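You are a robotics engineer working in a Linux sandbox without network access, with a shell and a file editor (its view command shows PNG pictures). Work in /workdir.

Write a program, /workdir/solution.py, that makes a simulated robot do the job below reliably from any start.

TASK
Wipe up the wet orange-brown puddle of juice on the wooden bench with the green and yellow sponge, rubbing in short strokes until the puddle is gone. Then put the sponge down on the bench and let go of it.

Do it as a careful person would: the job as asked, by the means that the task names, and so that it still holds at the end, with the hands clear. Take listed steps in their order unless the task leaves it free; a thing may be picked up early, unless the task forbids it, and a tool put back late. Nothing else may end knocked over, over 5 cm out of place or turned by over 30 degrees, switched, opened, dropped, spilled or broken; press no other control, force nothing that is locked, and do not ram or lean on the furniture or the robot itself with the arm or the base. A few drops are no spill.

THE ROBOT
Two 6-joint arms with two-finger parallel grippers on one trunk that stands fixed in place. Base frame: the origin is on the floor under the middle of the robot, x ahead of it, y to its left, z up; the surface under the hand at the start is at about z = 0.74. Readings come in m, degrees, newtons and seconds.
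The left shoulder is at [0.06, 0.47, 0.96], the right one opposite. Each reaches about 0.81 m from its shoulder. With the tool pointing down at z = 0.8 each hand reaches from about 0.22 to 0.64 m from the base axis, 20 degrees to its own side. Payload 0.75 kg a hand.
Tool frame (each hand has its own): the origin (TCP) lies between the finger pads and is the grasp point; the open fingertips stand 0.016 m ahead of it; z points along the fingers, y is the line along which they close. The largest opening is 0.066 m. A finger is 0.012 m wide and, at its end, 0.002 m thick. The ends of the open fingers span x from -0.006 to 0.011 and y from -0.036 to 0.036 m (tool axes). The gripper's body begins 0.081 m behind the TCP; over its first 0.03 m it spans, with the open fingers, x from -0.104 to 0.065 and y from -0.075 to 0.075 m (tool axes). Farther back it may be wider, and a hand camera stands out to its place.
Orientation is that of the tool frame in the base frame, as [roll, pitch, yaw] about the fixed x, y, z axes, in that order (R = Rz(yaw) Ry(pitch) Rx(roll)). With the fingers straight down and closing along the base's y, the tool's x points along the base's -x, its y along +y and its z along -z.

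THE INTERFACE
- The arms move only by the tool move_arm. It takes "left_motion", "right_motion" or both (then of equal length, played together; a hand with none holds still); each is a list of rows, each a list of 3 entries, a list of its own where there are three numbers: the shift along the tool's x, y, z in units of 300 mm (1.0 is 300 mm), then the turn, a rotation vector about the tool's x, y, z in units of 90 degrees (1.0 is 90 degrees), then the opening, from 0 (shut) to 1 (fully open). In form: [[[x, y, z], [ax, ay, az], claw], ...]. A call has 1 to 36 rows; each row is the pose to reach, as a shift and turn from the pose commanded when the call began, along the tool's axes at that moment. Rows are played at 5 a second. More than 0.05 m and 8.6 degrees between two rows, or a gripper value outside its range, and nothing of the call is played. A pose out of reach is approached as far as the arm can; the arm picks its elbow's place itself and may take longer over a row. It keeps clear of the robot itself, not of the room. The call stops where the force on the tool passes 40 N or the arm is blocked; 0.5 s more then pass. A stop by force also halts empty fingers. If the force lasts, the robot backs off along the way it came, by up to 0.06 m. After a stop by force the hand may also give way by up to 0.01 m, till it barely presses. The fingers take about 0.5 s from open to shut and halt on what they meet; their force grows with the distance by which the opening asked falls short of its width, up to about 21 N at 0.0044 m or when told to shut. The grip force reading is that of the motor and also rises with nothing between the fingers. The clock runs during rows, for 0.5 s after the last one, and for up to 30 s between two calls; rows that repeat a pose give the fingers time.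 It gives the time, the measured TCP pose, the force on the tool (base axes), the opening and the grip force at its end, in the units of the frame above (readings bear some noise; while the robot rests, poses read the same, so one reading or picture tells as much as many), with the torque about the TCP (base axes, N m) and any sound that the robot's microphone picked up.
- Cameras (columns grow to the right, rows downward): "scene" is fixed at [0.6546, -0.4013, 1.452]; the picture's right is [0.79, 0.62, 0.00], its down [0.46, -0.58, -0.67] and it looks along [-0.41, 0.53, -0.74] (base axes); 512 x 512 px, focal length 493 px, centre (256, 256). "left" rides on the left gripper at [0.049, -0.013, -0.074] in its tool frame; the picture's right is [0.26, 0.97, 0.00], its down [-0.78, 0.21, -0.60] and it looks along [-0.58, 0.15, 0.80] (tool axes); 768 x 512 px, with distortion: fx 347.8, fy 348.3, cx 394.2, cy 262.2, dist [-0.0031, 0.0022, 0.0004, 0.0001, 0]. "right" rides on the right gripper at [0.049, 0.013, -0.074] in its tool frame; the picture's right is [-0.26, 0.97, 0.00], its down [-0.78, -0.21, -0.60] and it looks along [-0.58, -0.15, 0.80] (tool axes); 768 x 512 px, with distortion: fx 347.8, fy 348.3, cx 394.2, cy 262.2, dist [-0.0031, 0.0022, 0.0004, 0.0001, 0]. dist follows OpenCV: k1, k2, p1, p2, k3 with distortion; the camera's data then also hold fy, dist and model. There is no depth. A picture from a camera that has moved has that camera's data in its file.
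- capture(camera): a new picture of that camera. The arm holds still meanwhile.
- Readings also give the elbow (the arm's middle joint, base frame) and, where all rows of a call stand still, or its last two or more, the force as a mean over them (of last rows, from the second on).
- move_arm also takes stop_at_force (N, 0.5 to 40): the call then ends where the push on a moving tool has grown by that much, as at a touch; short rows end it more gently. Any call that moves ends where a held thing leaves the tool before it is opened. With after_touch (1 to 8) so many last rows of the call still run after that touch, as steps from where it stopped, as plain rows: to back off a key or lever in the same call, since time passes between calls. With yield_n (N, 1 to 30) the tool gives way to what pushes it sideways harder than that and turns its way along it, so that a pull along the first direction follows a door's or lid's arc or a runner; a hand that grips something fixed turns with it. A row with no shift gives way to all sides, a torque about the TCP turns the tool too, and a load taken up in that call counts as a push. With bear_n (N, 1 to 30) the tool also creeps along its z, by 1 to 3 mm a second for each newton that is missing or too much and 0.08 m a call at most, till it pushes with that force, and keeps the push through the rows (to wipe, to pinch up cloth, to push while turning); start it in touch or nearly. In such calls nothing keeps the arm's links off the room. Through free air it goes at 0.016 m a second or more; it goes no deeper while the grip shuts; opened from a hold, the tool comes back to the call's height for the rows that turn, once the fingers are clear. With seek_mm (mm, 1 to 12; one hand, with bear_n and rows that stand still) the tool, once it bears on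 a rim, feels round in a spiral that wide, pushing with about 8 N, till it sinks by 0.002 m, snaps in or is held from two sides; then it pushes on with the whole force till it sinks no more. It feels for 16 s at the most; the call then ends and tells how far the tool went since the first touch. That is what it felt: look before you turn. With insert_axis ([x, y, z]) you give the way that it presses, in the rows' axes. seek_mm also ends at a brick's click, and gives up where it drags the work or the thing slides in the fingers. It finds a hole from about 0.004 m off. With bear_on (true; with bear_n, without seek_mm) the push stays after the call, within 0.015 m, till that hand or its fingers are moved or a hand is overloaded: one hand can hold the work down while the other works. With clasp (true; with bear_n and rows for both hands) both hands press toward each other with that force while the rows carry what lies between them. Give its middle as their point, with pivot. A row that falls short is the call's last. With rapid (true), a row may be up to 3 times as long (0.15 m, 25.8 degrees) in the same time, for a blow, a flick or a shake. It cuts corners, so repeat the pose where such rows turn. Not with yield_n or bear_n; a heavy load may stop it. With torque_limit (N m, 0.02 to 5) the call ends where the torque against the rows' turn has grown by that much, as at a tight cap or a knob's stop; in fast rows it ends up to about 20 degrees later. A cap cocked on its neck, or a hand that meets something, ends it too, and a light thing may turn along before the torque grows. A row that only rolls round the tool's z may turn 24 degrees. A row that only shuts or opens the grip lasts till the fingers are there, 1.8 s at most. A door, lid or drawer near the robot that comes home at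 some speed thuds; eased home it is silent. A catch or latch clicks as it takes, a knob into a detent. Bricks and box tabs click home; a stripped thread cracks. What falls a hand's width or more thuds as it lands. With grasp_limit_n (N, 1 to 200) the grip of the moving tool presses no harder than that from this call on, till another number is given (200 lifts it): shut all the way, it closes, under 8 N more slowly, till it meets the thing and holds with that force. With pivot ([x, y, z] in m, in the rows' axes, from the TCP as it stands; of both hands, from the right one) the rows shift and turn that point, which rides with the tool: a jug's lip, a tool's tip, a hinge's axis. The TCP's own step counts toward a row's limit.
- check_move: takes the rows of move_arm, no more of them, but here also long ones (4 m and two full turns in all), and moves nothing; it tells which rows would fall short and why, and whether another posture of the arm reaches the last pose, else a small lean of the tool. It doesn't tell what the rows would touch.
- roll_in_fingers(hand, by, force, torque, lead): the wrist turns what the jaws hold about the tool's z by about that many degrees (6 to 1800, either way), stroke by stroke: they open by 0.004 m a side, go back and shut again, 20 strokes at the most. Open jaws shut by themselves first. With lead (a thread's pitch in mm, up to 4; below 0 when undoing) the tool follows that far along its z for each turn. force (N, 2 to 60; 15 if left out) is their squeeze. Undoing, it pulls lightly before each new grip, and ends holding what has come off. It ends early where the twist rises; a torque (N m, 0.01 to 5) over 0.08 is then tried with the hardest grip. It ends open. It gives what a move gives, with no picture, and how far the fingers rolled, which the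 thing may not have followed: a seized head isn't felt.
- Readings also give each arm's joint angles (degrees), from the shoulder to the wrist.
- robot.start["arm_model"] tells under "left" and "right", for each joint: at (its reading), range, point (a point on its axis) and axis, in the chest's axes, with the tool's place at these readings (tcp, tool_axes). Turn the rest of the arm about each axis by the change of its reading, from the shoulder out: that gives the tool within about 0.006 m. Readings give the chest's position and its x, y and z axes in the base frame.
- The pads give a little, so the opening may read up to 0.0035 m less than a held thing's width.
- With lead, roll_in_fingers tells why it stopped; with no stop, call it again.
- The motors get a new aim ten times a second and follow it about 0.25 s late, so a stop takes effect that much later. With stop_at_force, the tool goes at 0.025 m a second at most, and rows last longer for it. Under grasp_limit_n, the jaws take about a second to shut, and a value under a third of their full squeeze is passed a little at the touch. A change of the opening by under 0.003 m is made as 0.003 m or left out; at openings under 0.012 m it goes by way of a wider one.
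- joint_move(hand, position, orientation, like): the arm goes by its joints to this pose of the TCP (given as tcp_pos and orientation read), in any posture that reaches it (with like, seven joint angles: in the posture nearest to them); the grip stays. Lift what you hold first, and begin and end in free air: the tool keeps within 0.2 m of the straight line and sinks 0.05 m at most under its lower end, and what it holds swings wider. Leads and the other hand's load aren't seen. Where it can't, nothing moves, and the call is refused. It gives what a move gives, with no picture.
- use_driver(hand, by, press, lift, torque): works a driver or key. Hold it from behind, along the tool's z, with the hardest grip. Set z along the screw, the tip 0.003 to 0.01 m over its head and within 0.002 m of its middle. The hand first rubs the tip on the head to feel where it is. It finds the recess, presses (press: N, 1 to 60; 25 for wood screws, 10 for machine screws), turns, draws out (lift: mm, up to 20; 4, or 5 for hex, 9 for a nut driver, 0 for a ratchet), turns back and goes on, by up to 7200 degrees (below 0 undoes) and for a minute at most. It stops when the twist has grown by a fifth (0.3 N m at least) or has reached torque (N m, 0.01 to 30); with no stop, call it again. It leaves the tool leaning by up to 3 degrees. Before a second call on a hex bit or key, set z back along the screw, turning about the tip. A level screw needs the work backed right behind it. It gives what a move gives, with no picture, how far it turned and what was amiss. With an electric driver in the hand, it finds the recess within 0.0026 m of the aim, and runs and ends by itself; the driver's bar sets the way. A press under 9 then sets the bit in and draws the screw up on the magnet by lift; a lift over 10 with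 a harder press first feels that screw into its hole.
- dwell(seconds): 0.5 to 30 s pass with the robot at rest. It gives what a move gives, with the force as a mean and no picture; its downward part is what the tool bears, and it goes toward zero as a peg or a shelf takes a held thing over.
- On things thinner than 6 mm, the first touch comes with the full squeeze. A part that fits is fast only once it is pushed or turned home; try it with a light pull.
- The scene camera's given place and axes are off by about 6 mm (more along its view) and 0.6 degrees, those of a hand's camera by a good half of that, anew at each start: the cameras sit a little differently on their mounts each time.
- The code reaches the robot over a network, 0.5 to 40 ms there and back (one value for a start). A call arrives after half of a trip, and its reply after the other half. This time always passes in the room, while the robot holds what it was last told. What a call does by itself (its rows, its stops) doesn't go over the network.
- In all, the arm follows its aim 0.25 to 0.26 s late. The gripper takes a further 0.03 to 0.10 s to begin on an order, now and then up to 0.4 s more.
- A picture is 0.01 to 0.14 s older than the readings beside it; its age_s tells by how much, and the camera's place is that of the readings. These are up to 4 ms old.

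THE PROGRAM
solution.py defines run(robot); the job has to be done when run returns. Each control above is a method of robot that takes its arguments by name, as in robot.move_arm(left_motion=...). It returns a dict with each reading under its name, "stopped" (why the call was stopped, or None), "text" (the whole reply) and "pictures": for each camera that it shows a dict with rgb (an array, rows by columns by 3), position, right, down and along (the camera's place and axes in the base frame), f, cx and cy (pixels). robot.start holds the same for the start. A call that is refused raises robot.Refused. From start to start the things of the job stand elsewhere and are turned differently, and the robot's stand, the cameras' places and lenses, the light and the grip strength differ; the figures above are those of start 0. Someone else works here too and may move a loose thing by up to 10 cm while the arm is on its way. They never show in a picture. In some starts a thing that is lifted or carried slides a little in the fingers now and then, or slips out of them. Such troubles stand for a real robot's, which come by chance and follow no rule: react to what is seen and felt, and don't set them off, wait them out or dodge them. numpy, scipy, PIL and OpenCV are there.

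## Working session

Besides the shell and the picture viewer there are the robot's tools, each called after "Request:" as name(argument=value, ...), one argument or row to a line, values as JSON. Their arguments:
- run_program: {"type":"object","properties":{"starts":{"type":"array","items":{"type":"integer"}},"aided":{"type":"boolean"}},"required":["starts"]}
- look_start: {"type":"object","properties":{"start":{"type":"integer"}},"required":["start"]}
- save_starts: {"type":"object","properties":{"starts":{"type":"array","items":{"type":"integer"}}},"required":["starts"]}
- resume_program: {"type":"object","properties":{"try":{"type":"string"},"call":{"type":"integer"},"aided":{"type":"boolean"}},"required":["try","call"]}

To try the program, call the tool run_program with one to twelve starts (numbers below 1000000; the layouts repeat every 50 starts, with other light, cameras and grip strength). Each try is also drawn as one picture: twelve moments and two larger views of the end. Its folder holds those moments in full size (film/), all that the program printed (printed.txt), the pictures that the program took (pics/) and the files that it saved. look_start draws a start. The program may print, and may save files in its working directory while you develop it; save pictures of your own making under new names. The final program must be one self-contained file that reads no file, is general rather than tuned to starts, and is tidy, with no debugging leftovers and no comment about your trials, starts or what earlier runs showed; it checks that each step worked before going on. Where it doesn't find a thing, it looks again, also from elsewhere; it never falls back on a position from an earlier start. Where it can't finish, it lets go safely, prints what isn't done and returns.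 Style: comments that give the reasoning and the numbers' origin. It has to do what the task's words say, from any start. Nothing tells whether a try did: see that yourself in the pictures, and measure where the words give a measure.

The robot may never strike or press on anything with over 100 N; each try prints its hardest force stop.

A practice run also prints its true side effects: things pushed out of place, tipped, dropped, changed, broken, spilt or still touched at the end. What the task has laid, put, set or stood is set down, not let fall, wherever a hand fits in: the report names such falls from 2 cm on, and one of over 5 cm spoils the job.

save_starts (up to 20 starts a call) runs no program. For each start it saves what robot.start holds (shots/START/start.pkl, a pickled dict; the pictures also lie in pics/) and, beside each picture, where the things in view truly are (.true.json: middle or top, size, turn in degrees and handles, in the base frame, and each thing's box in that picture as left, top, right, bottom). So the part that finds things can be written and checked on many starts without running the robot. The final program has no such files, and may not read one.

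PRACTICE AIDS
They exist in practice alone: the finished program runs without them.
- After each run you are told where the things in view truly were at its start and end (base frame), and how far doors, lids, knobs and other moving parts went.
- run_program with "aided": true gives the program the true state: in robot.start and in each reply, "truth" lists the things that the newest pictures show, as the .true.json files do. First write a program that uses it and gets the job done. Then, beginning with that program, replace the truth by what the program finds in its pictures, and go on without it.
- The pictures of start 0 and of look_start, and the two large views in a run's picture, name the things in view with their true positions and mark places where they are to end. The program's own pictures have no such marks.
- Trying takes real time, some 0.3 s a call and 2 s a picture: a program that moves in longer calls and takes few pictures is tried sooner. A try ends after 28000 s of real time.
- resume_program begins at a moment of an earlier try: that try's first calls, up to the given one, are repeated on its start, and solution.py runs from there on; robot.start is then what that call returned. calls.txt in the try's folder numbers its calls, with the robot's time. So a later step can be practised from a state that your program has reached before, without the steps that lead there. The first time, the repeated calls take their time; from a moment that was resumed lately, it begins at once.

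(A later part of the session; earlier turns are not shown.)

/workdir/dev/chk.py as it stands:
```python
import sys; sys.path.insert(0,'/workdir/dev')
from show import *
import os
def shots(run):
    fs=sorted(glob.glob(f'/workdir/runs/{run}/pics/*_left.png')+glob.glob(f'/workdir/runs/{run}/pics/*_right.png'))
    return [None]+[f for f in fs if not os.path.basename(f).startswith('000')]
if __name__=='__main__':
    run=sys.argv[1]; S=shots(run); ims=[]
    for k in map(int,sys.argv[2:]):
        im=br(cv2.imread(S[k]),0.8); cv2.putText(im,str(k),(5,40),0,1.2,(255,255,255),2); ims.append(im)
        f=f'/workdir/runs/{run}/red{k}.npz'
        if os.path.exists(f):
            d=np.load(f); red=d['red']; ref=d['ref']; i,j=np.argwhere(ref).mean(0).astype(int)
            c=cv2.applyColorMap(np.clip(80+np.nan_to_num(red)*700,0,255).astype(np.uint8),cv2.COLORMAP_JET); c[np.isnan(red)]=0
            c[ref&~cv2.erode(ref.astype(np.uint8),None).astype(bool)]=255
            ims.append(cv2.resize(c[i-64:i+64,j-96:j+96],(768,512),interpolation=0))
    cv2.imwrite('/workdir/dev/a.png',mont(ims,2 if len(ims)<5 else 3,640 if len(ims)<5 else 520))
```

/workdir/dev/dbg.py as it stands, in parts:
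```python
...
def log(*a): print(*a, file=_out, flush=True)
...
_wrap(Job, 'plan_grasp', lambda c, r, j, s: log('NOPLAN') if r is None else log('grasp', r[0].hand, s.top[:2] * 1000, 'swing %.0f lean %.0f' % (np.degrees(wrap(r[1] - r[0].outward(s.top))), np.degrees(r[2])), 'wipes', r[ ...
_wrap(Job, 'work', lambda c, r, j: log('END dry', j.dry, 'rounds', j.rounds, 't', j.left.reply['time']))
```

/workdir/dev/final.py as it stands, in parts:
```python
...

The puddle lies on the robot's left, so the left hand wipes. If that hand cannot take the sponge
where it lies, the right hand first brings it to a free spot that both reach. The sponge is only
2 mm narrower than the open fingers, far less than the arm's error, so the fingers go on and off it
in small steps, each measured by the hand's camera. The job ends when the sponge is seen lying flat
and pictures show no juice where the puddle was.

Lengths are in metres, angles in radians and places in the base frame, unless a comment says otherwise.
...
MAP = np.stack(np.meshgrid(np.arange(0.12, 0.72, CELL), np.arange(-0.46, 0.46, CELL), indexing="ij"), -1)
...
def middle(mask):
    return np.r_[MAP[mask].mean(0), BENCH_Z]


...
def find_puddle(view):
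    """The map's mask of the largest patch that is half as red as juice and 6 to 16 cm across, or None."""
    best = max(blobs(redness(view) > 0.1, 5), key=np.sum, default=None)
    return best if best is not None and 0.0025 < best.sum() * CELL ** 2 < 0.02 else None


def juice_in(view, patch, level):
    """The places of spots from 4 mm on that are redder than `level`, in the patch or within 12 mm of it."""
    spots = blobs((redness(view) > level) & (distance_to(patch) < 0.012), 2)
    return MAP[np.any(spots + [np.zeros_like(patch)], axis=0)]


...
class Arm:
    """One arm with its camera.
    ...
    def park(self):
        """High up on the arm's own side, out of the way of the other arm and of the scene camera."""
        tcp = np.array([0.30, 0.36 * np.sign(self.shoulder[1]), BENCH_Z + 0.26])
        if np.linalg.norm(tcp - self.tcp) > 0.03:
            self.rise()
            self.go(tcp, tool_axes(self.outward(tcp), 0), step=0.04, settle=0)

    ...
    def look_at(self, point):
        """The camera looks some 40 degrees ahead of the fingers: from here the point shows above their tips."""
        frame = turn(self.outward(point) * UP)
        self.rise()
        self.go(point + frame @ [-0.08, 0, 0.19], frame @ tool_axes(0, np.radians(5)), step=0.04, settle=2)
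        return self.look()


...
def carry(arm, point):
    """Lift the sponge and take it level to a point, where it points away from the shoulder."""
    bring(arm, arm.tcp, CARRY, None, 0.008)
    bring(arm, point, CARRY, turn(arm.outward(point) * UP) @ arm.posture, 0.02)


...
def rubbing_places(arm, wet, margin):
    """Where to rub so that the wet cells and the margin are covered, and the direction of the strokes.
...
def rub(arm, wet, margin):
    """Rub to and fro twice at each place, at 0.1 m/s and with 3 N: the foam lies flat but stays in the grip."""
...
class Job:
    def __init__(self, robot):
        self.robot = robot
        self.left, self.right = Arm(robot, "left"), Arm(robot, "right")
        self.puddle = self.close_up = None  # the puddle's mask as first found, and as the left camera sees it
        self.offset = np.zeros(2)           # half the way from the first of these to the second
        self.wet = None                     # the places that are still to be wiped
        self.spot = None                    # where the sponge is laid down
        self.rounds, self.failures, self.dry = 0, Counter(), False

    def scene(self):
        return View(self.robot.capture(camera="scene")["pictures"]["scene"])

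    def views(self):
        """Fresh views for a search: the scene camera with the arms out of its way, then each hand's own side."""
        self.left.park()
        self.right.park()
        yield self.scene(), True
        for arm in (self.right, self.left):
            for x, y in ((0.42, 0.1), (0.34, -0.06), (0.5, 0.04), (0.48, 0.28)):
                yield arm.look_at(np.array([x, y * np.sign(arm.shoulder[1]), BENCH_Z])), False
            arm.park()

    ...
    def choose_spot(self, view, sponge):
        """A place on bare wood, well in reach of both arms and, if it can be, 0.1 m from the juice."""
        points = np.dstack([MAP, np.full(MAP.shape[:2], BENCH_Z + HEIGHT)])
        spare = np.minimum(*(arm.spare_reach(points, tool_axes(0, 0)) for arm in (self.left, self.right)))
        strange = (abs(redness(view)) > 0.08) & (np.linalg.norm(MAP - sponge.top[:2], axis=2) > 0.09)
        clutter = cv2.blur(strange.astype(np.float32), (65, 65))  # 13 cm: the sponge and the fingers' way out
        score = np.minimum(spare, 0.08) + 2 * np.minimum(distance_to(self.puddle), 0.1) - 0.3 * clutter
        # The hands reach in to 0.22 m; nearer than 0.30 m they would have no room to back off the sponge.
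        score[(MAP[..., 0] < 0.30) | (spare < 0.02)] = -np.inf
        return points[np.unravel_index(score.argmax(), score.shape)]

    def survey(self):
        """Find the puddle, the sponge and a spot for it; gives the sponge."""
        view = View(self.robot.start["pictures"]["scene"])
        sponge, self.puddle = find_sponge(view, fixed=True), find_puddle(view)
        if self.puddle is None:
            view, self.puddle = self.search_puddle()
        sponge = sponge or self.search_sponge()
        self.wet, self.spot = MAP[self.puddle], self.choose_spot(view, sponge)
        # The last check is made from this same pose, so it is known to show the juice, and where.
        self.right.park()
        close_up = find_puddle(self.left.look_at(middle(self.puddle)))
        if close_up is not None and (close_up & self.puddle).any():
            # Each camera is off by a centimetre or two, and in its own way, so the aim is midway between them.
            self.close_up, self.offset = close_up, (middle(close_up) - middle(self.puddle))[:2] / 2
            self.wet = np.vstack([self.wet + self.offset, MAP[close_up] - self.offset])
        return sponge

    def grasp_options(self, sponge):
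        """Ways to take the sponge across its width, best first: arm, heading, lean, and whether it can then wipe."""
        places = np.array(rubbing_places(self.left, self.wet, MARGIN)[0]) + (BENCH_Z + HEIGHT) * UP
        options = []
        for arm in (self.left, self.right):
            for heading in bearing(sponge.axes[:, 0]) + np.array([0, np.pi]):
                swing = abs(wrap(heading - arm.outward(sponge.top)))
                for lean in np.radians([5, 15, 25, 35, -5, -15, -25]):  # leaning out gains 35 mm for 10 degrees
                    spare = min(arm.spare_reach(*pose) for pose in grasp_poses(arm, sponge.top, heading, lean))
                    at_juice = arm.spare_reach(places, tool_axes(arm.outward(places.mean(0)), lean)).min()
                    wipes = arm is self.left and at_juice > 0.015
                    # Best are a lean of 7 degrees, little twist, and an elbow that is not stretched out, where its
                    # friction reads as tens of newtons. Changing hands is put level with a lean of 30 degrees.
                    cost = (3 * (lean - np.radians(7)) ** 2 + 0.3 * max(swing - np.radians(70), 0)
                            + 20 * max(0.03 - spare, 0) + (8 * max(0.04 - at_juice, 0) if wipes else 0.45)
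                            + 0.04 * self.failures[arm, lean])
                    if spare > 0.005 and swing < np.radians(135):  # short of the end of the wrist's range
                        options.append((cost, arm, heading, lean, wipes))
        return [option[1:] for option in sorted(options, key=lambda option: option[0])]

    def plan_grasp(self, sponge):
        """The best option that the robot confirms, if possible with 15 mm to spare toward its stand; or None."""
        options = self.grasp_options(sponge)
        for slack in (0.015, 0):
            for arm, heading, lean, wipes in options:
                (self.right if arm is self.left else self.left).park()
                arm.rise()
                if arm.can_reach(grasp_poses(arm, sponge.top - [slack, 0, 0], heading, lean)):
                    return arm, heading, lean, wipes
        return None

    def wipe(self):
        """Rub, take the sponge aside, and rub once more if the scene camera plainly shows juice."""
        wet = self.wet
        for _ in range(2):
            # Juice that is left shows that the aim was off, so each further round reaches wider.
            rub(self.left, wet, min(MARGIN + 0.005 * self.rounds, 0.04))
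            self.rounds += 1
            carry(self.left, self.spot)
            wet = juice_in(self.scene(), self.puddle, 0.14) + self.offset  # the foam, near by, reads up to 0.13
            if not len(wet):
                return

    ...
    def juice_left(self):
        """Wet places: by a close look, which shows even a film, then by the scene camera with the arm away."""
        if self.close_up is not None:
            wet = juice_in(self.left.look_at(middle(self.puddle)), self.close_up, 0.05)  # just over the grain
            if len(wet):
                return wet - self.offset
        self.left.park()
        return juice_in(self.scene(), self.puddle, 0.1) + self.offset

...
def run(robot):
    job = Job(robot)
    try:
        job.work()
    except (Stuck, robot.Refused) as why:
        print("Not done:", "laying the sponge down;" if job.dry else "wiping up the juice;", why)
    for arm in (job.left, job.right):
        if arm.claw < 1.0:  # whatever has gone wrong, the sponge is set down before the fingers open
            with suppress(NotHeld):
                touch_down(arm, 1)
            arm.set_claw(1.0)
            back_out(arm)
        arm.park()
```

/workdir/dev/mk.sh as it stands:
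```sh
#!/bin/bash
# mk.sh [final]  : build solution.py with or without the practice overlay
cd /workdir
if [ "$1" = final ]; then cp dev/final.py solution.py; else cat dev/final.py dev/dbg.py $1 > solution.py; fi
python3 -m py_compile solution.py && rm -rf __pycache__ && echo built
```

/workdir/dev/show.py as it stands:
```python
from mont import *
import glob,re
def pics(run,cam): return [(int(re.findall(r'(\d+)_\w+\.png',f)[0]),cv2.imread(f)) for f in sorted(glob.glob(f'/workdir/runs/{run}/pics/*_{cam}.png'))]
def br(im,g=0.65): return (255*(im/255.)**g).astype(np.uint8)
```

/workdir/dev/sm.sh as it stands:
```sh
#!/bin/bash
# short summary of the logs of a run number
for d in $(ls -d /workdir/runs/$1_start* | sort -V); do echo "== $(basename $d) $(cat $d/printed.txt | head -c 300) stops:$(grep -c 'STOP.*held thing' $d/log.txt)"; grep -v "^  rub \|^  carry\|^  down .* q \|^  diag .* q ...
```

```bash
cd /workdir && dev/sm.sh 018; cat runs/018_*/printed.txt; cat > dev/td.py <<'E'
import re,sys,glob
for d in sorted(glob.glob('/workdir/runs/%s_*'%sys.argv[1])):
    L=open(d+'/log.txt').read().splitlines()
    held=None;td=[];g=None;outs=[];rub=[]
    print(d.split('/')[-1],end=' ')
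    for i,l in enumerate(L):
        z=re.search(r'tcp \[([^\]]*)\]',l); t=re.search(r'tips \[([^\]]*)\]',l); k=l.split()[0] if l.split() else ''
        if k=='diag' and t: g=t[1].split()[2]
        if k=='held': print('\n   held',l.split()[2],g,'grip',l.split()[-1],end=' ')
        if k=='touch_down': print('td',z[1].split()[2],end=' ')
        if k=='rub': print('r',z[1].split()[2],end=' ')
        if k=='out' and t: print('o',t[1].split()[2],end=' ')
    print()
E
python3 dev/td.py 018
```

```text
== 018_start39  stops:1
puddle [393. 103.1] 5440 ref (([17.7, 7.3]), 5192) spot [300. 0.]|grasp right [ 383.3 -177.5] swing -3 lean 5 wipes False|grasp left [307.3 0.5] swing -58 lean 5 wipes True|left 0.14 0 max 0.028 nan 0.00|left 0.05 0 max 0.025 nan 0.00|left 0.1 0 max 0.032 nan 0.00|END dry True rounds 1 t 120.9|
== 018_start54  stops:0
puddle [500.4 111.1] 5148 ref (([5.8, 7.9]), 5152) spot [300. 0.]|grasp left [285.6 -34.4] swing -1 lean 15 wipes True|left 0.14 0 max 0.041 nan 0.54|left 0.05 0 max 0.033 nan 0.00|left 0.1 0 max 0.032 nan 0.00|END dry True rounds 1 t 83.6|
== 018_start58  stops:0
puddle [400.4 53.5] 3916 ref (([-0.1, 3.2]), 5100) spot [300. -30.]|grasp right [ 316.2 -261.9] swing 6 lean 5 wipes False|grasp left [303.5 -30. ] swing -53 lean 5 wipes True|left 0.14 0 max 0.000 nan 0.01|left 0.05 0 max 0.031 nan 0.00|left 0.1 0 max 0.018 nan 0.00|END dry True rounds 1 t 127.2|
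== 018_start64  stops:2
puddle [401.3 44.3] 5336 ref (([-1.8, 21.5]), 5028) spot [300. -46.]|grasp right [ 405.4 -153.3] swing -87 lean 5 wipes False|grasp left [293. -48.3] swing -51 lean 5 wipes True|left 0.14 0 max 0.025 nan 0.00|left 0.05 0 max 0.027 nan 0.00|left 0.1 0 max 0.022 nan 0.10|END dry True rounds 1 t 123.0|
== 018_start66  stops:2
puddle [453.4 45.1] 5332 ref (([-5.8, 11. ]), 5132) spot [300. 0.]|grasp right [ 331.2 -166.7] swing -70 lean 5 wipes False|grasp left [292.1 1. ] swing -55 lean 15 wipes True|left 0.14 0 max 0.045 nan 0.30|left 0.05 0 max 0.033 nan 0.00|left 0.1 0 max 0.038 nan 0.00|END dry True rounds 1 t 133.8|
== 018_start70  stops:2
puddle [459.6 105.9] 5204 ref (([-13.8, 12.1]), 4952) spot [300. 0.]|grasp right [ 466.8 -157.1] swing 35 lean 5 wipes False|grasp left [304.2 -1.9] swing -56 lean 5 wipes True|left 0.14 0 max 0.037 nan 0.00|left 0.05 0 max 0.029 nan 0.00|left 0.1 0 max 0.040 nan 0.00|END dry True rounds 1 t 126.8|
== 018_start77  stops:2
puddle [417.3 94.1] 5500 ref (([ -8.6, -19.6]), 5056) spot [300. 0.]|grasp left [270.5 -39.4] swing 53 lean 5 wipes True|left 0.14 0 max 0.158 nan 0.27|left 0.05 396 max 0.166 nan 0.00|grasp left [314.5 1.5] swing -2 lean 5 wipes True|left 0.14 0 max 0.109 nan 0.18|left 0.05 0 max 0.029 nan 0.00|left 0.1 0 max 0.030 nan 0.00|END dry True rounds 2 t 147.5|
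== 018_start81  stops:0
puddle [387.2 167.1] 5116 ref (([ 11.1, -24.5]), 5636) spot [300. 0.]|grasp left [262.3 116.3] swing -64 lean 15 wipes True|left 0.14 0 max 0.033 nan 0.00|left 0.05 0 max 0.027 nan 0.00|left 0.1 0 max 0.033 nan 0.00|END dry True rounds 1 t 78.5|
== 018_start82  stops:2
puddle [441.4 54.7] 4840 ref (([11.5, -8.8]), 5352) spot [300. 0.]|grasp right [ 375. -155.9] swing 21 lean 5 wipes False|grasp left [295.8 -0.2] swing -59 lean 15 wipes True|left 0.14 0 max 0.083 nan 0.54|left 0.05 0 max 0.028 nan 0.00|left 0.1 0 max 0.028 nan 0.00|END dry True rounds 1 t 125.1|
== 018_start83  stops:2
puddle [392.7 101.8] 5048 ref (([19.6, -4.1]), 5620) spot [300. 0.]|grasp right [443.2 -40.3] swing -54 lean 5 wipes False|grasp left [294.9 0.9] swing -52 lean 5 wipes True|left 0.14 0 max 0.024 nan 0.90|left 0.05 0 max 0.032 nan 0.00|left 0.1 0 max 0.031 nan 0.00|END dry True rounds 1 t 129.1|
018_start39 
   held 764.1 -20.3 grip 8.6 td 768.3 td 764.7 o -20.9 o -28.3 o -27.6 o -19.7 
   held 767.9 -16.7 grip 8.8 td 779.2 td 778.9 td 773.5 td 769.7 r 764.6 r 763.8 r 764.5 r 764. r 764.8 r 763.4 td 783.7 td 775.4 td 771.6 td 770.2 o -14.8 o -22.2 o -26.2 o -16.4 o -12.4 
018_start54 
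   held 759.6 -20.6 grip 8.5 td 780.5 td 764.7 td 761.2 r 758. r 756.8 r 757.8 r 755.4 r 755. r 755.7 td 774.8 td 772. td 765.6 td 762.4 o -21.3 o -27.9 o -25. o -17. o -12.9 
018_start58 
   held 767.0 -18.2 grip 8.5 td 770.9 td 767.6 o -18.2 o -27. o -24.1 o -16.1 o -13.2 
   held 770.1 -18.2 grip 8.7 td 785. td 780.6 td 772. r 765.1 r 763.1 r 762.9 r 762.4 r 762.7 r 761.6 td 782.7 td 779.1 td 778.2 td 775.4 td 771. o -16.6 o -25.1 o -25.5 o -17.3 o -12. 
018_start64 
   held 768.8 -19. grip 8.5 td 772.9 td 770. o -17.3 o -23.5 o -23.4 o -14.6 o -12. 
   held 767.4 -20. grip 8.7 td 786. td 774.5 td 768.2 r 763.7 r 762.7 r 761.6 r 761. r 760.8 r 759.7 td 779.9 td 778.1 td 768.6 td 768.2 o -19.2 o -29.2 o -25.6 o -18.8 o -11.7 
018_start66 
   held 766.9 -19.3 grip 10.3 td 772.4 td 768.9 o -18.3 o -28.2 o -28.3 o -21.1 o -13.8 
   held 772.7 -18. grip 7.8 td 792.2 td 781.2 td 772.9 r 767.3 r 763.8 r 764.7 r 765. r 765.7 r 764.3 td 782.4 td 782.9 td 783.1 td 784.2 td 780.9 td 776.7 o -12.2 o -18.4 o -23.7 o -14.9 o -12.6 
018_start70 
   held 767.0 -17.7 grip 9.3 td 770.7 td 768.1 o -16.9 o -24.9 o -27.4 o -18.2 o -12.4 
   held 768.3 -18.9 grip 9.8 td 787.5 td 775.5 td 768.8 r 764.5 r 762.6 r 762.5 r 761.5 r 763.2 r 761.6 td 776.9 td 777.4 td 777.5 td 777.6 td 774.9 td 771.2 o -14.4 o -20.4 o -26.6 o -19. o -12.2 
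018_start77 
   held 764.9 -20.2 grip 8.2 td 781.8 td 773.3 td 766.6 r 760.7 r 759. r 759.8 r 758.5 r 758.3 r 758. td 779. td 775.3 td 774.9 td 770.5 td 766. o -17.6 o -22.5 o -24.4 o -16.6 o -11.4 
   held 763.4 -20.3 grip 9.2 td 781.9 td 775.6 td 767.2 td 763.6 r 761.1 r 760.5 td 777. td 774.2 td 773. td 768.7 td 765.2 o -19.4 o -28.5 o -24.3 o -17.3 o -12.7 
018_start81 
   held 772.4 -17.9 grip 7.6 td 790.4 td 777.1 td 772.6 r 765.9 r 764.3 r 766.5 r 764.6 r 765.3 r 766.2 td 775.5 td 772.4 o -17.2 o -23.4 o -24.9 o -16.8 o -12.6 
018_start82 
   held 768.4 -19.8 grip 8.2 td 772.9 td 768.5 o -22.8 o -29.1 o -25.8 o -17.2 o -12.6 
   held 773.7 -19.1 grip 8.1 td 794.4 td 782.4 td 774.4 r 767.6 r 764.7 r 766. r 764.6 r 765. r 763.6 td 787. td 784.7 td 784.3 td 779.2 td 775.2 o -15.1 o -17.4 o -25.3 o -16.9 o -12.2 
018_start83 
   held 769.1 -18.6 grip 8.5 td 781.8 td 776.4 td 776.2 td 776. td 772.8 td 770.1 o -18.2 o -25. o -28.5 o -19.7 o -12.8 
   held 772.2 -16.1 grip 7.8 td 789.1 td 778.2 td 773.1 r 767. r 764.7 r 766.2 r 765.6 r 766.4 r 765.9 td 785.4 td 783.4 td 773.8 td 772.7 o -16.2 o -24.1 o -23.4 o -16.5 o -11.9 
```

```bash
cd /workdir && cp dev/final.py dev/final_v2.py && python3 - <<'E'
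p='dev/final.py'
s=open(p).read()
def rep(a,b,n=1):
    global s
    assert s.count(a)==n,(a,s.count(a))
    s=s.replace(a,b)
rep("""The puddle lies on the robot's left, so the left hand wipes. If that hand cannot take the sponge
where it lies, the right hand first brings it to a free spot that both reach. The sponge is only
2 mm narrower than the open fingers, far less than the arm's error, so the fingers go on and off it
in small steps, each measured by the hand's camera. The job ends when the sponge is seen lying flat
and pictures show no juice where the puddle was.
""","""The hand on the puddle's side wipes. If it cannot take the sponge where it lies, the other hand
first brings it to a free spot that both reach. The sponge is only 2 mm narrower than the open
fingers, far less than the arm's error, so the fingers go on and off it in small steps, each
measured by the hand's camera. The job ends when the sponge is seen lying flat and pictures show
no juice where the puddle was.
""")
rep("""        self.left, self.right = Arm(robot, "left"), Arm(robot, "right")
        self.puddle = self.close_up = None  # the puddle's mask as first found, and as the left camera sees it
""","""        self.arms = Arm(robot, "left"), Arm(robot, "right")
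        self.wiper = self.helper = None     # the arm on the puddle's side, and the other one
        self.puddle = self.close_up = None  # the puddle's mask as first found, and as the wiper's camera sees it
""")
rep("""        self.left.park()
        self.right.park()
        yield self.scene(), True
        for arm in (self.right, self.left):
""","""        for arm in self.arms:
            arm.park()
        yield self.scene(), True
        for arm in self.arms:
""")
rep("for arm in (self.left, self.right)))","for arm in self.arms))")
rep("""        self.wet, self.spot = MAP[self.puddle], self.choose_spot(view, sponge)
        # The last check is made from this same pose, so it is known to show the juice, and where.
        self.right.park()
        close_up = find_puddle(self.left.look_at(middle(self.puddle)))
""","""        self.wet, self.spot = MAP[self.puddle], self.choose_spot(view, sponge)
        self.wiper, self.helper = sorted(self.arms, key=lambda arm: np.linalg.norm(arm.shoulder - middle(self.puddle)))
        self.helper.park()
        # The last check is made from this same pose, so it is known to show the juice, and where.
        close_up = find_puddle(self.wiper.look_at(middle(self.puddle)))
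""")
rep("rubbing_places(self.left, self.wet","rubbing_places(self.wiper, self.wet")
rep("        for arm in (self.left, self.right):\n            for heading","        for arm in self.arms:\n            for heading")
rep("wipes = arm is self.left and","wipes = arm is self.wiper and")
rep("(self.right if arm is self.left else self.left).park()","(self.helper if arm is self.wiper else self.wiper).park()")
rep("rub(self.left, wet,","rub(self.wiper, wet,")
rep("carry(self.left, self.spot)","carry(self.wiper, self.spot)")
rep("juice_in(self.left.look_at(","juice_in(self.wiper.look_at(")
rep("        self.left.park()\n        return juice_in","        self.wiper.park()\n        return juice_in")
rep("for arm in (job.left, job.right):","for arm in job.arms:")
open(p,'w').write(s)
E
grep -n "\.left\|\.right" dev/final.py dev/faults.py dev/dbg.py | cut -c1-160; sed -i 's/j\.left\.reply/j.wiper.reply/' dev/dbg.py; awk 'length>120{print FILENAME": "FNR}' dev/final.py; cat dev/faults.py
```

```text
dev/faults.py:43:            rub(j.left, j.wet[j.wet[:, 1] < j.wet[:, 1].mean() - 0.02], 0.0); j.rounds += 1; carry(j.left, j.spot)
dev/faults.py:51:            carry(j.left, middle(j.puddle)); raise Stuck('injected')
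dev/dbg.py:63:_wrap(Job, 'work', lambda c, r, j: log('END dry', j.dry, 'rounds', j.rounds, 't', j.left.reply['time']))

# ======== practice only: faults put in by hand, to exercise the recovery paths
_TABLE = {(400, 119): 'moved-x', (404, 145): 'moved+x', (400, 61): 'finger+7-7', (409, 100): 'finger+9-4', (403, 111): 'finger-7+5', (406, 106): 'stuck'}
_run = run
def run(robot):
    G = globals()
    at = middle(find_puddle(View(robot.start['pictures']['scene'])))[:2] * 1000
    fault = _TABLE[min(_TABLE, key=lambda k: np.linalg.norm(at - k))]
    log('FAULT', fault)
    n = Counter()
    if fault.startswith('moved'):
        d = {'+x': [-0.1, 0, 0], '-x': [0.1, 0, 0], '+y': [0, -0.1, 0], '-y': [0, 0.1, 0]}[fault[5:]]
        f = Job.survey
        Job.survey = lambda j: (lambda s: s._replace(top=s.top + d, axes=turn(0.3 * UP) @ s.axes))(f(j))
    def drop(arm):
        arm.claw = 1.0; arm.go(arm.tcp, settle=3)
        arm.go(arm.tcp + turn(heading_of(arm.axes) * UP) @ [-0.07, 0, 0.012], step=0.01)
        arm.go(arm.tcp + turn(heading_of(arm.axes) * UP) @ [0.0, 0, 0.025], step=0.01)
        arm.set_claw(SQUEEZE)
        log('INJECTED drop; grip', arm.grip)
    if fault in ('slip_carry', 'slip_rub'):
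        f = G['check_grip']
        def cg(arm):
            c = _sys._getframe(1).f_code.co_name
            n[c] += 1
            if (fault, c, n[c]) in (('slip_carry', 'bring', 2), ('slip_rub', 'rub', 2)): drop(arm)
            f(arm)
        G['check_grip'] = cg
    if fault.startswith('finger'):
        f, t = G['slip_over'], G['TIPS'].copy()
        def so(arm, sponge):
            n['so'] += 1
            if n['so'] == 1: TIPS[1] = 0.001 * int(fault[6:8]) * np.sign(roll_in(arm, sponge))
            if n['so'] == 2: TIPS[1] = 0.001 * int(fault[8:10]) * np.sign(roll_in(arm, sponge))
            r = f(arm, sponge); TIPS[:] = t
            return r
        G['slip_over'] = so
    if fault == 'half_wiped':
        f = Job.wipe
        def w(j):
            n['w'] += 1
            if n['w'] > 1: return f(j)
            rub(j.left, j.wet[j.wet[:, 1] < j.wet[:, 1].mean() - 0.02], 0.0); j.rounds += 1; carry(j.left, j.spot)
        Job.wipe = w
    if fault == 'blind_scene':
        f, g = G['find_sponge'], G['find_puddle']
        G['find_sponge'] = lambda v, fixed=False: None if fixed else f(v)
        G['find_puddle'] = lambda v: None if v.place[2] > 1.3 else g(v)
    if fault == 'stuck':
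        def w(j):
            carry(j.left, middle(j.puddle)); raise Stuck('injected')
        Job.wipe = w
    _run(robot)
```

```bash
cd /workdir && python3 - <<'E'
import re
p='dev/faults.py'
s=open(p).read()
s=s.replace('j.left','j.wiper')
s=re.sub(r"_TABLE = \{.*\}","_TABLE = {(393, 103): 'stuck', (400, 53): 'blind_scene', (453, 45): 'slip_rub', (460, 106): 'slip_carry', (387, 167): 'mirror'}",s)
s=s.replace("    if fault == 'stuck':","""    if fault == 'mirror':
        g = G['find_puddle']
        G['find_puddle'] = lambda v: g(v)[:, ::-1].copy() if v.place[2] > 1.3 else None
    if fault == 'stuck':""")
open(p,'w').write(s)
E
dev/mk.sh dev/faults.py
```

```text
built
```

Request:
run_program(
  starts=[39,58,66,70,81],
)

```text
start 39: the program ran to its end; ended at 81 s after 80 calls; force stops 0; side effects: none; picture: runs/019_start39/film.png
truly, at the start (base frame, m): sponge middle [0.391, -0.172, 0.756]; work bench top [0.685, 0.37, 0.74], turned -90.0 degrees; right key socket middle [0.445, 0.296, 0.747], slid to -0.0 (shut 0.0, open 0.0); end key socket middle [0.463, 0.297, 0.747], slid to -0.0 (shut 0.0, open 0.0); down key socket middle [0.444, 0.315, 0.747], slid to -0.0 (shut 0.0, open 0.0); up key socket middle [0.462, 0.316, 0.747], slid to -0.0 (shut 0.0, open 0.0); left key socket middle [0.443, 0.334, 0.747], slid to -0.0 (shut 0.0, open 0.0); shift key socket middle [0.461, 0.342, 0.747], slid to -0.0 (shut 0.0, open 0.0); ctrl key socket middle [0.442, 0.353, 0.747], slid to -0.0 (shut 0.0, open 0.0); fn key socket middle [0.441, 0.372, 0.747], slid to -0.0 (shut 0.0, open 0.0); quote key socket middle [0.479, 0.359, 0.747], slid to -0.0 (shut 0.0, open 0.0); slash key socket middle [0.46, 0.368, 0.747], slid to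 -0.0 (shut 0.0, open 0.0); semicolon key socket middle [0.478, 0.378, 0.747], slid to -0.0 (shut 0.0, open 0.0); alt key socket middle [0.44, 0.391, 0.747], slid to -0.0 (shut 0.0, open 0.0); dot key socket middle [0.459, 0.387, 0.747], slid to -0.0 (shut 0.0, open 0.0); letter l key socket middle [0.477, 0.397, 0.747], slid to -0.0 (shut 0.0, open 0.0)
truly, at the end (base frame, m): sponge middle [0.393, 0.102, 0.756]; half-built keyboard middle [0.475, 0.44, 0.75], turned -87.0 degrees; red key switch middle [0.592, 0.385, 0.749], turned -96.0 degrees; red key switch middle [0.588, 0.419, 0.749], turned -118.0 degrees; switch tray middle [0.61, 0.39, 0.749], turned -83.0 degrees; red key switch middle [0.62, 0.423, 0.749], turned -69.0 degrees
truly, parts that move: right key socket slides from 0 (shut) to 0 (open) mm: -0 at the start, -0 to -0 on the way, -0 at the end; end key socket slides from 0 (shut) to 0 (open) mm: -0 at the start, -0 to -0 on the way, -0 at the end; down key socket slides from 0 (shut) to 0 (open) mm: -0 at the start, -0 to -0 on the way, -0 at the end; up key socket slides from 0 (shut) to 0 (open) mm: -0 at the start, -0 to -0 on the way, -0 at the end; left key socket slides from 0 (shut) to 0 (open) mm: -0 at the start, -0 to -0 on the way, -0 at the end; shift key socket slides from 0 (shut) to 0 (open) mm: -0 at the start, -0 to -0 on the way, -0 at the end; ctrl key socket slides from 0 (shut) to 0 (open) mm: -0 at the start, -0 to -0 on the way, -0 at the end; fn key socket slides from 0 (shut) to 0 (open) mm: -0 at the start, -0 to -0 on the way, -0 at the end
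Not done: wiping up the juice; injected

start 58: the program ran to its end; ended at 27 s after 25 calls; force stops 0; side effects: sponge was laid on the spill, not wiped over it; picture: runs/019_start58/film.png
truly, at the start (base frame, m): sponge middle [0.321, -0.268, 0.756]; work bench top [0.685, 0.32, 0.74], turned -90.0 degrees; right key socket middle [0.445, 0.246, 0.747], slid to -0.0 (shut 0.0, open 0.0); down key socket middle [0.444, 0.265, 0.747], slid to -0.0 (shut 0.0, open 0.0); end key socket middle [0.464, 0.247, 0.747], slid to -0.0 (shut 0.0, open 0.0); up key socket middle [0.463, 0.266, 0.747], slid to -0.0 (shut 0.0, open 0.0); page down key socket middle [0.483, 0.248, 0.747], slid to -0.0 (shut 0.0, open 0.0); page up key socket middle [0.501, 0.249, 0.747], slid to -0.0 (shut 0.0, open 0.0); enter key socket middle [0.481, 0.278, 0.747], slid to -0.0 (shut 0.0, open 0.0); backslash key socket middle [0.5, 0.272, 0.747], slid to -0.0 (shut 0.0, open 0.0); home key socket middle [0.52, 0.25, 0.747], slid to -0.0 (shut 0.0, open 0.0); close bracket key socket middle [0.499, 0.296, 0.747], slid to -0.0 (shut 0.0, open 0.0); back key socket middle [0.519, 0.278, 0.747], slid to -0.0 (shut 0.0, open 0.0); equals key socket middle [0.517, 0.307, 0.747], slid to -0.0 (shut 0.0, open 0.0); minus key socket middle [0.516, 0.325, 0.747], slid to -0.0 (shut 0.0, open 0.0); half-built keyboard middle [0.475, 0.39, 0.75], turned -87.0 degrees
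truly, at the end (base frame, m): sponge middle [0.321, -0.268, 0.756]; work bench top [0.685, 0.32, 0.74], turned -90.0 degrees; switch stem middle [0.436, 0.409, 0.761], slid to -0.0 (shut 0.0, open 0.003); switch stem middle [0.457, 0.375, 0.761], slid to -0.0 (shut 0.0, open 0.003); switch stem middle [0.456, 0.394, 0.761], slid to -0.0 (shut 0.0, open 0.003); switch stem middle [0.455, 0.413, 0.761], slid to -0.0 (shut 0.0, open 0.003); alt key socket middle [0.44, 0.34, 0.747], slid to -0.0 (shut 0.0, open 0.0); fn key socket middle [0.441, 0.322, 0.747], slid to -0.0 (shut 0.0, open 0.0); switch stem middle [0.454, 0.432, 0.761], slid to -0.0 (shut 0.0, open 0.003); ctrl key socket middle [0.442, 0.303, 0.747], slid to -0.0 (shut 0.0, open 0.0); switch stem middle [0.476, 0.366, 0.761], slid to -0.0 (shut 0.0, open 0.003); switch stem middle [0.475, 0.385, 0.761], slid to -0.0 (shut 0.0, open 0.003); switch stem middle [0.453, 0.451, 0.761], slid to -0.0 (shut 0.0, open 0.003); comma key socket middle [0.458, 0.356, 0.747], slid to -0.0 (shut 0.0, open 0.0); switch stem middle [0.432, 0.48, 0.761], slid to -0.0 (shut 0.0, open 0.003); switch stem middle [0.474, 0.404, 0.761], slid to -0.0 (shut 0.0, open 0.003)
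truly, parts that move: right key socket slides from 0 (shut) to 0 (open) mm: -0 at the start, -0 to -0 on the way, -0 at the end; down key socket slides from 0 (shut) to 0 (open) mm: -0 at the start, -0 to -0 on the way, -0 at the end; end key socket slides from 0 (shut) to 0 (open) mm: -0 at the start, -0 to -0 on the way, -0 at the end; up key socket slides from 0 (shut) to 0 (open) mm: -0 at the start, -0 to -0 on the way, -0 at the end; page down key socket slides from 0 (shut) to 0 (open) mm: -0 at the start, -0 to -0 on the way, -0 at the end; page up key socket slides from 0 (shut) to 0 (open) mm: -0 at the start, -0 to -0 on the way, -0 at the end; enter key socket slides from 0 (shut) to 0 (open) mm: -0 at the start, -0 to -0 on the way, -0 at the end; backslash key socket slides from 0 (shut) to 0 (open) mm: -0 at the start, -0 to -0 on the way, -0 at the end
Not done: wiping up the juice; the sponge is not to be seen lying flat on the bench

start 66: the program ran to its end; ended at 186 s after 157 calls; force stops 0; side effects: none; picture: runs/019_start66/film.png
truly, at the start (base frame, m): sponge middle [0.328, -0.154, 0.756]; work bench top [0.735, 0.32, 0.74], turned -90.0 degrees; right key socket middle [0.495, 0.246, 0.747], slid to -0.0 (shut 0.0, open 0.0); down key socket middle [0.494, 0.265, 0.747], slid to -0.0 (shut 0.0, open 0.0); end key socket middle [0.514, 0.247, 0.747], slid to -0.0 (shut 0.0, open 0.0); left key socket middle [0.493, 0.284, 0.747], slid to -0.0 (shut 0.0, open 0.0); up key socket middle [0.513, 0.266, 0.747], slid to -0.0 (shut 0.0, open 0.0); page down key socket middle [0.533, 0.248, 0.747], slid to -0.0 (shut 0.0, open 0.0); shift key socket middle [0.511, 0.292, 0.747], slid to -0.0 (shut 0.0,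 open 0.0); page up key socket middle [0.551, 0.249, 0.747], slid to -0.0 (shut 0.0, open 0.0); enter key socket middle [0.531, 0.278, 0.747], slid to -0.0 (shut 0.0, open 0.0); backslash key socket middle [0.55, 0.272, 0.747], slid to -0.0 (shut 0.0, open 0.0); home key socket middle [0.57, 0.25, 0.747], slid to -0.0 (shut 0.0, open 0.0); quote key socket middle [0.529, 0.309, 0.747], slid to -0.0 (shut 0.0, open 0.0); close bracket key socket middle [0.549, 0.296, 0.747], slid to -0.0 (shut 0.0, open 0.0); back key socket middle [0.569, 0.278, 0.747], slid to -0.0 (shut 0.0, open 0.0)
truly, at the end (base frame, m): sponge middle [0.302, -0.006, 0.756]; work bench top [0.735, 0.32, 0.74], turned -90.0 degrees; ctrl key socket middle [0.492, 0.303, 0.747], slid to -0.0 (shut 0.0, open 0.0); left key socket middle [0.493, 0.284, 0.747], slid to -0.0 (shut 0.0, open 0.0); down key socket middle [0.494, 0.265, 0.747], slid to -0.0 (shut 0.0, open 0.0); shift key socket middle [0.511, 0.292, 0.747], slid to -0.0 (shut 0.0, open 0.0); right key socket middle [0.495, 0.246, 0.747], slid to -0.0 (shut 0.0, open 0.0); half-built keyboard middle [0.525, 0.39, 0.75], turned -87.0 degrees; up key socket middle [0.513, 0.266, 0.747], slid to -0.0 (shut 0.0, open 0.0); quote key socket middle [0.529, 0.309, 0.747], slid to -0.0 (shut 0.0, open 0.0); end key socket middle [0.514, 0.247, 0.747], slid to -0.0 (shut 0.0, open 0.0); enter key socket middle [0.531, 0.278, 0.747], slid to -0.0 (shut 0.0, open 0.0); open bracket key socket middle [0.548, 0.315, 0.747], slid to -0.0 (shut 0.0, open 0.0); close bracket key socket middle [0.549, 0.296, 0.747], slid to -0.0 (shut 0.0, open 0.0); page down key socket middle [0.533, 0.248, 0.747], slid to -0.0 (shut 0.0, open 0.0); backslash key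 socket middle [0.55, 0.272, 0.747], slid to -0.0 (shut 0.0, open 0.0)
truly, parts that move: right key socket slides from 0 (shut) to 0 (open) mm: -0 at the start, -0 to -0 on the way, -0 at the end; down key socket slides from 0 (shut) to 0 (open) mm: -0 at the start, -0 to -0 on the way, -0 at the end; end key socket slides from 0 (shut) to 0 (open) mm: -0 at the start, -0 to -0 on the way, -0 at the end; left key socket slides from 0 (shut) to 0 (open) mm: -0 at the start, -0 to -0 on the way, -0 at the end; up key socket slides from 0 (shut) to 0 (open) mm: -0 at the start, -0 to -0 on the way, -0 at the end; page down key socket slides from 0 (shut) to 0 (open) mm: -0 at the start, -0 to -0 on the way, -0 at the end; shift key socket slides from 0 (shut) to 0 (open) mm: -0 at the start, -0 to -0 on the way, -0 at the end; page up key socket slides from 0 (shut) to 0 (open) mm: -0 at the start, -0 to -0 on the way, -0 at the end

start 70: the program ran to its end; ended at 163 s after 144 calls; force stops 0; side effects: none; picture: runs/019_start70/film.png
truly, at the start (base frame, m): sponge middle [0.461, -0.153, 0.756]; work bench top [0.735, 0.37, 0.74], turned -90.0 degrees; right key socket middle [0.495, 0.296, 0.747], slid to -0.0 (shut 0.0, open 0.0); down key socket middle [0.494, 0.315, 0.747], slid to -0.0 (shut 0.0, open 0.0); end key socket middle [0.514, 0.297, 0.747], slid to -0.0 (shut 0.0, open 0.0); up key socket middle [0.513, 0.316, 0.747], slid to -0.0 (shut 0.0, open 0.0); left key socket middle [0.493, 0.334, 0.747], slid to -0.0 (shut 0.0, open 0.0); page down key socket middle [0.533, 0.298, 0.747], slid to -0.0 (shut 0.0, open 0.0); shift key socket middle [0.511, 0.342, 0.747], slid to -0.0 (shut 0.0, open 0.0); enter key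 socket middle [0.531, 0.328, 0.747], slid to -0.0 (shut 0.0, open 0.0); ctrl key socket middle [0.492, 0.353, 0.747], slid to -0.0 (shut 0.0, open 0.0); page up key socket middle [0.551, 0.299, 0.747], slid to -0.0 (shut 0.0, open 0.0); backslash key socket middle [0.55, 0.322, 0.747], slid to -0.0 (shut 0.0, open 0.0); fn key socket middle [0.491, 0.372, 0.747], slid to -0.0 (shut 0.0, open 0.0); slash key socket middle [0.51, 0.368, 0.747], slid to -0.0 (shut 0.0, open 0.0); quote key socket middle [0.529, 0.359, 0.747], slid to -0.0 (shut 0.0, open 0.0)
truly, at the end (base frame, m): sponge middle [0.299, -0.011, 0.756]; work bench top [0.735, 0.37, 0.74], turned -90.0 degrees; ctrl key socket middle [0.492, 0.353, 0.747], slid to -0.0 (shut 0.0, open 0.0); left key socket middle [0.493, 0.334, 0.747], slid to -0.0 (shut 0.0, open 0.0); down key socket middle [0.494, 0.315, 0.747], slid to -0.0 (shut 0.0, open 0.0); right key socket middle [0.495, 0.296, 0.747], slid to -0.0 (shut 0.0, open 0.0); shift key socket middle [0.511, 0.342, 0.747], slid to -0.0 (shut 0.0, open 0.0); up key socket middle [0.513, 0.316, 0.747], slid to -0.0 (shut 0.0, open 0.0); end key socket middle [0.514, 0.297, 0.747], slid to -0.0 (shut 0.0, open 0.0); quote key socket middle [0.529, 0.359, 0.747], slid to -0.0 (shut 0.0, open 0.0); enter key socket middle [0.531, 0.328, 0.747], slid to -0.0 (shut 0.0, open 0.0); page down key socket middle [0.533, 0.298, 0.747], slid to -0.0 (shut 0.0, open 0.0); half-built keyboard middle [0.525, 0.44, 0.75], turned -87.0 degrees; close bracket key socket middle [0.549, 0.346, 0.747], slid to -0.0 (shut 0.0, open 0.0); backslash key socket middle [0.55, 0.322, 0.747], slid to -0.0 (shut 0.0, open 0.0); page up key socket middle [0.551, 0.299, 0.747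], slid to -0.0 (shut 0.0, open 0.0)
truly, parts that move: right key socket slides from 0 (shut) to 0 (open) mm: -0 at the start, -0 to -0 on the way, -0 at the end; down key socket slides from 0 (shut) to 0 (open) mm: -0 at the start, -0 to -0 on the way, -0 at the end; end key socket slides from 0 (shut) to 0 (open) mm: -0 at the start, -0 to -0 on the way, -0 at the end; up key socket slides from 0 (shut) to 0 (open) mm: -0 at the start, -0 to -0 on the way, -0 at the end; left key socket slides from 0 (shut) to 0 (open) mm: -0 at the start, -0 to -0 on the way, -0 at the end; page down key socket slides from 0 (shut) to 0 (open) mm: -0 at the start, -0 to -0 on the way, -0 at the end; shift key socket slides from 0 (shut) to 0 (open) mm: -0 at the start, -0 to -0 on the way, -0 at the end; enter key socket slides from 0 (shut) to 0 (open) mm: -0 at the start, -0 to -0 on the way, -0 at the end

start 81: the program ran to its end; ended at 121 s after 108 calls; force stops 0; side effects: none; picture: runs/019_start81/film.png
truly, at the start (base frame, m): sponge middle [0.275, 0.106, 0.756]; work bench top [0.685, 0.42, 0.74], turned -90.0 degrees; right key socket middle [0.445, 0.346, 0.747], slid to -0.0 (shut 0.0, open 0.0); down key socket middle [0.444, 0.365, 0.747], slid to -0.0 (shut 0.0, open 0.0); end key socket middle [0.464, 0.347, 0.747], slid to -0.0 (shut 0.0, open 0.0); up key socket middle [0.463, 0.366, 0.747], slid to -0.0 (shut 0.0, open 0.0); left key socket middle [0.443, 0.384, 0.747], slid to -0.0 (shut 0.0, open 0.0); page down key socket middle [0.483, 0.348, 0.747], slid to -0.0 (shut 0.0, open 0.0); shift key socket middle [0.461, 0.392, 0.747], slid to -0.0 (shut 0.0, open 0.0); ctrl key socket middle [0.442, 0.403, 0.747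], slid to -0.0 (shut 0.0, open 0.0); enter key socket middle [0.481, 0.378, 0.747], slid to -0.0 (shut 0.0, open 0.0); page up key socket middle [0.502, 0.349, 0.747], slid to -0.0 (shut 0.0, open 0.0); backslash key socket middle [0.5, 0.372, 0.747], slid to -0.0 (shut 0.0, open 0.0); fn key socket middle [0.441, 0.422, 0.747], slid to -0.0 (shut 0.0, open 0.0); slash key socket middle [0.46, 0.418, 0.747], slid to -0.0 (shut 0.0, open 0.0); quote key socket middle [0.479, 0.409, 0.747], slid to -0.0 (shut 0.0, open 0.0)
truly, at the end (base frame, m): sponge middle [0.303, -0.009, 0.756]; work bench top [0.685, 0.42, 0.74], turned -90.0 degrees; half-built keyboard middle [0.475, 0.49, 0.75], turned -87.0 degrees; switch tray middle [0.61, 0.44, 0.749], turned -83.0 degrees
truly, parts that move: right key socket slides from 0 (shut) to 0 (open) mm: -0 at the start, -0 to -0 on the way, -0 at the end; down key socket slides from 0 (shut) to 0 (open) mm: -0 at the start, -0 to -0 on the way, -0 at the end; end key socket slides from 0 (shut) to 0 (open) mm: -0 at the start, -0 to -0 on the way, -0 at the end; up key socket slides from 0 (shut) to 0 (open) mm: -0 at the start, -0 to -0 on the way, -0 at the end; left key socket slides from 0 (shut) to 0 (open) mm: -0 at the start, -0 to -0 on the way, -0 at the end; page down key socket slides from 0 (shut) to 0 (open) mm: -0 at the start, -0 to -0 on the way, -0 at the end; shift key socket slides from 0 (shut) to 0 (open) mm: -0 at the start, -0 to -0 on the way, -0 at the end; ctrl key socket slides from 0 (shut) to 0 (open) mm: -0 at the start, -0 to -0 on the way, -0 at the end
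```

```bash
cd /workdir && dev/sm.sh 019 | cut -c1-700; cat runs/019_start58/log.txt; python3 dev/chk.py 019_start58 2 3 4 5 6 7 8 9 10
```

```text
== 019_start39 Not done: wiping up the juice; injected stops:0
FAULT stuck|puddle [393. 103.1] 5440 ref (([17.6, 7.6]), 5232) spot [300. 0.]|grasp right [ 383.3 -177.5] swing -3 lean 5 wipes False|grasp left [307.8 -1.7] swing -58 lean 5 wipes True|BACK_OUT|
== 019_start58 Not done: wiping up the juice; the sponge is not to be seen lying flat on the bench stops:0
FAULT blind_scene|find <lambda> False None|find <lambda> False None|find <lambda> False None|find <lambda> False None|find <lambda> False None|find <lambda> False None|find <lambda> False None|find <lambda> False None|
== 019_start66  stops:3
FAULT slip_rub|puddle [453.4 45.1] 5332 ref (([-6. , 11.2]), 5140) spot [300. 0.]|grasp right [ 331.2 -166.7] swing -70 lean 5 wipes False|grasp left [292.6 -1.4] swing -55 lean 15 wipes True|INJECTED drop; grip 0.0|NOTHELD in check_grip cg| out #28 NONE|BACK_OUT|SLIDE_OFF failed|REGRIP False|grasp left [438.5 92.8] swing -8 lean 15 wipes True|left 0.14 0 max 0.041 nan 0.36|left 0.05 0 max 0.033 nan 0.00|left 0.1 0 max 0.037 nan 0.00|END dry True rounds 1 t 186.4|
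== 019_start70  stops:3
FAULT slip_carry|puddle [459.6 105.9] 5204 ref (([-13.9, 12.1]), 4988) spot [300. 0.]|grasp right [ 466.8 -157.1] swing 35 lean 5 wipes False|INJECTED drop; grip 0.0|NOTHELD in check_grip cg|BACK_OUT|SLIDE_OFF failed|REGRIP False|grasp right [ 467.4 -167.1] swing 45 lean 5 wipes False|grasp left [303.1 -3.5] swing -55 lean 5 wipes True|left 0.14 0 max 0.042 nan 0.00|left 0.05 0 max 0.027 nan 0.00|left 0.1 0 max 0.043 nan 0.00|END dry True rounds 1 t 162.7|
== 019_start81  stops:2
FAULT mirror|puddle [ 387.2 -169.1] 5116 ref None spot [300. 0.]|grasp left [262.3 116.3] swing -64 lean 5 wipes False|grasp right [298.4 -9.4] swing 56 lean 5 wipes True|left 0.14 0 max 0.080 nan 0.54|left 0.1 0 max 0.088 nan 0.00|END dry True rounds 1 t 120.8|
FAULT blind_scene
  mount [ 0.4  1.7 -0.3] 1.00
find <lambda> False None
find <lambda> False None
find <lambda> False None
find <lambda> False None
  mount [-6.2 -5.2  4.2] 1.00
find <lambda> False None
find <lambda> False None
find <lambda> False None
find <lambda> False NoneTraceback (most recent call last):
  File "/workdir/dev/chk.py", line 10, in <module>
    im=br(cv2.imread(S[k]),0.8); cv2.putText(im,str(k),(5,40),0,1.2,(255,255,255),2); ims.append(im)
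                     ~^^^
IndexError: list index out of range
```

View /workdir/dev/a.png

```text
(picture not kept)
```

```bash
cd /workdir && python3 dev/chk.py 019_start58 1 2 3 4 5 6 7 8 9
```

```text
(no output)
```

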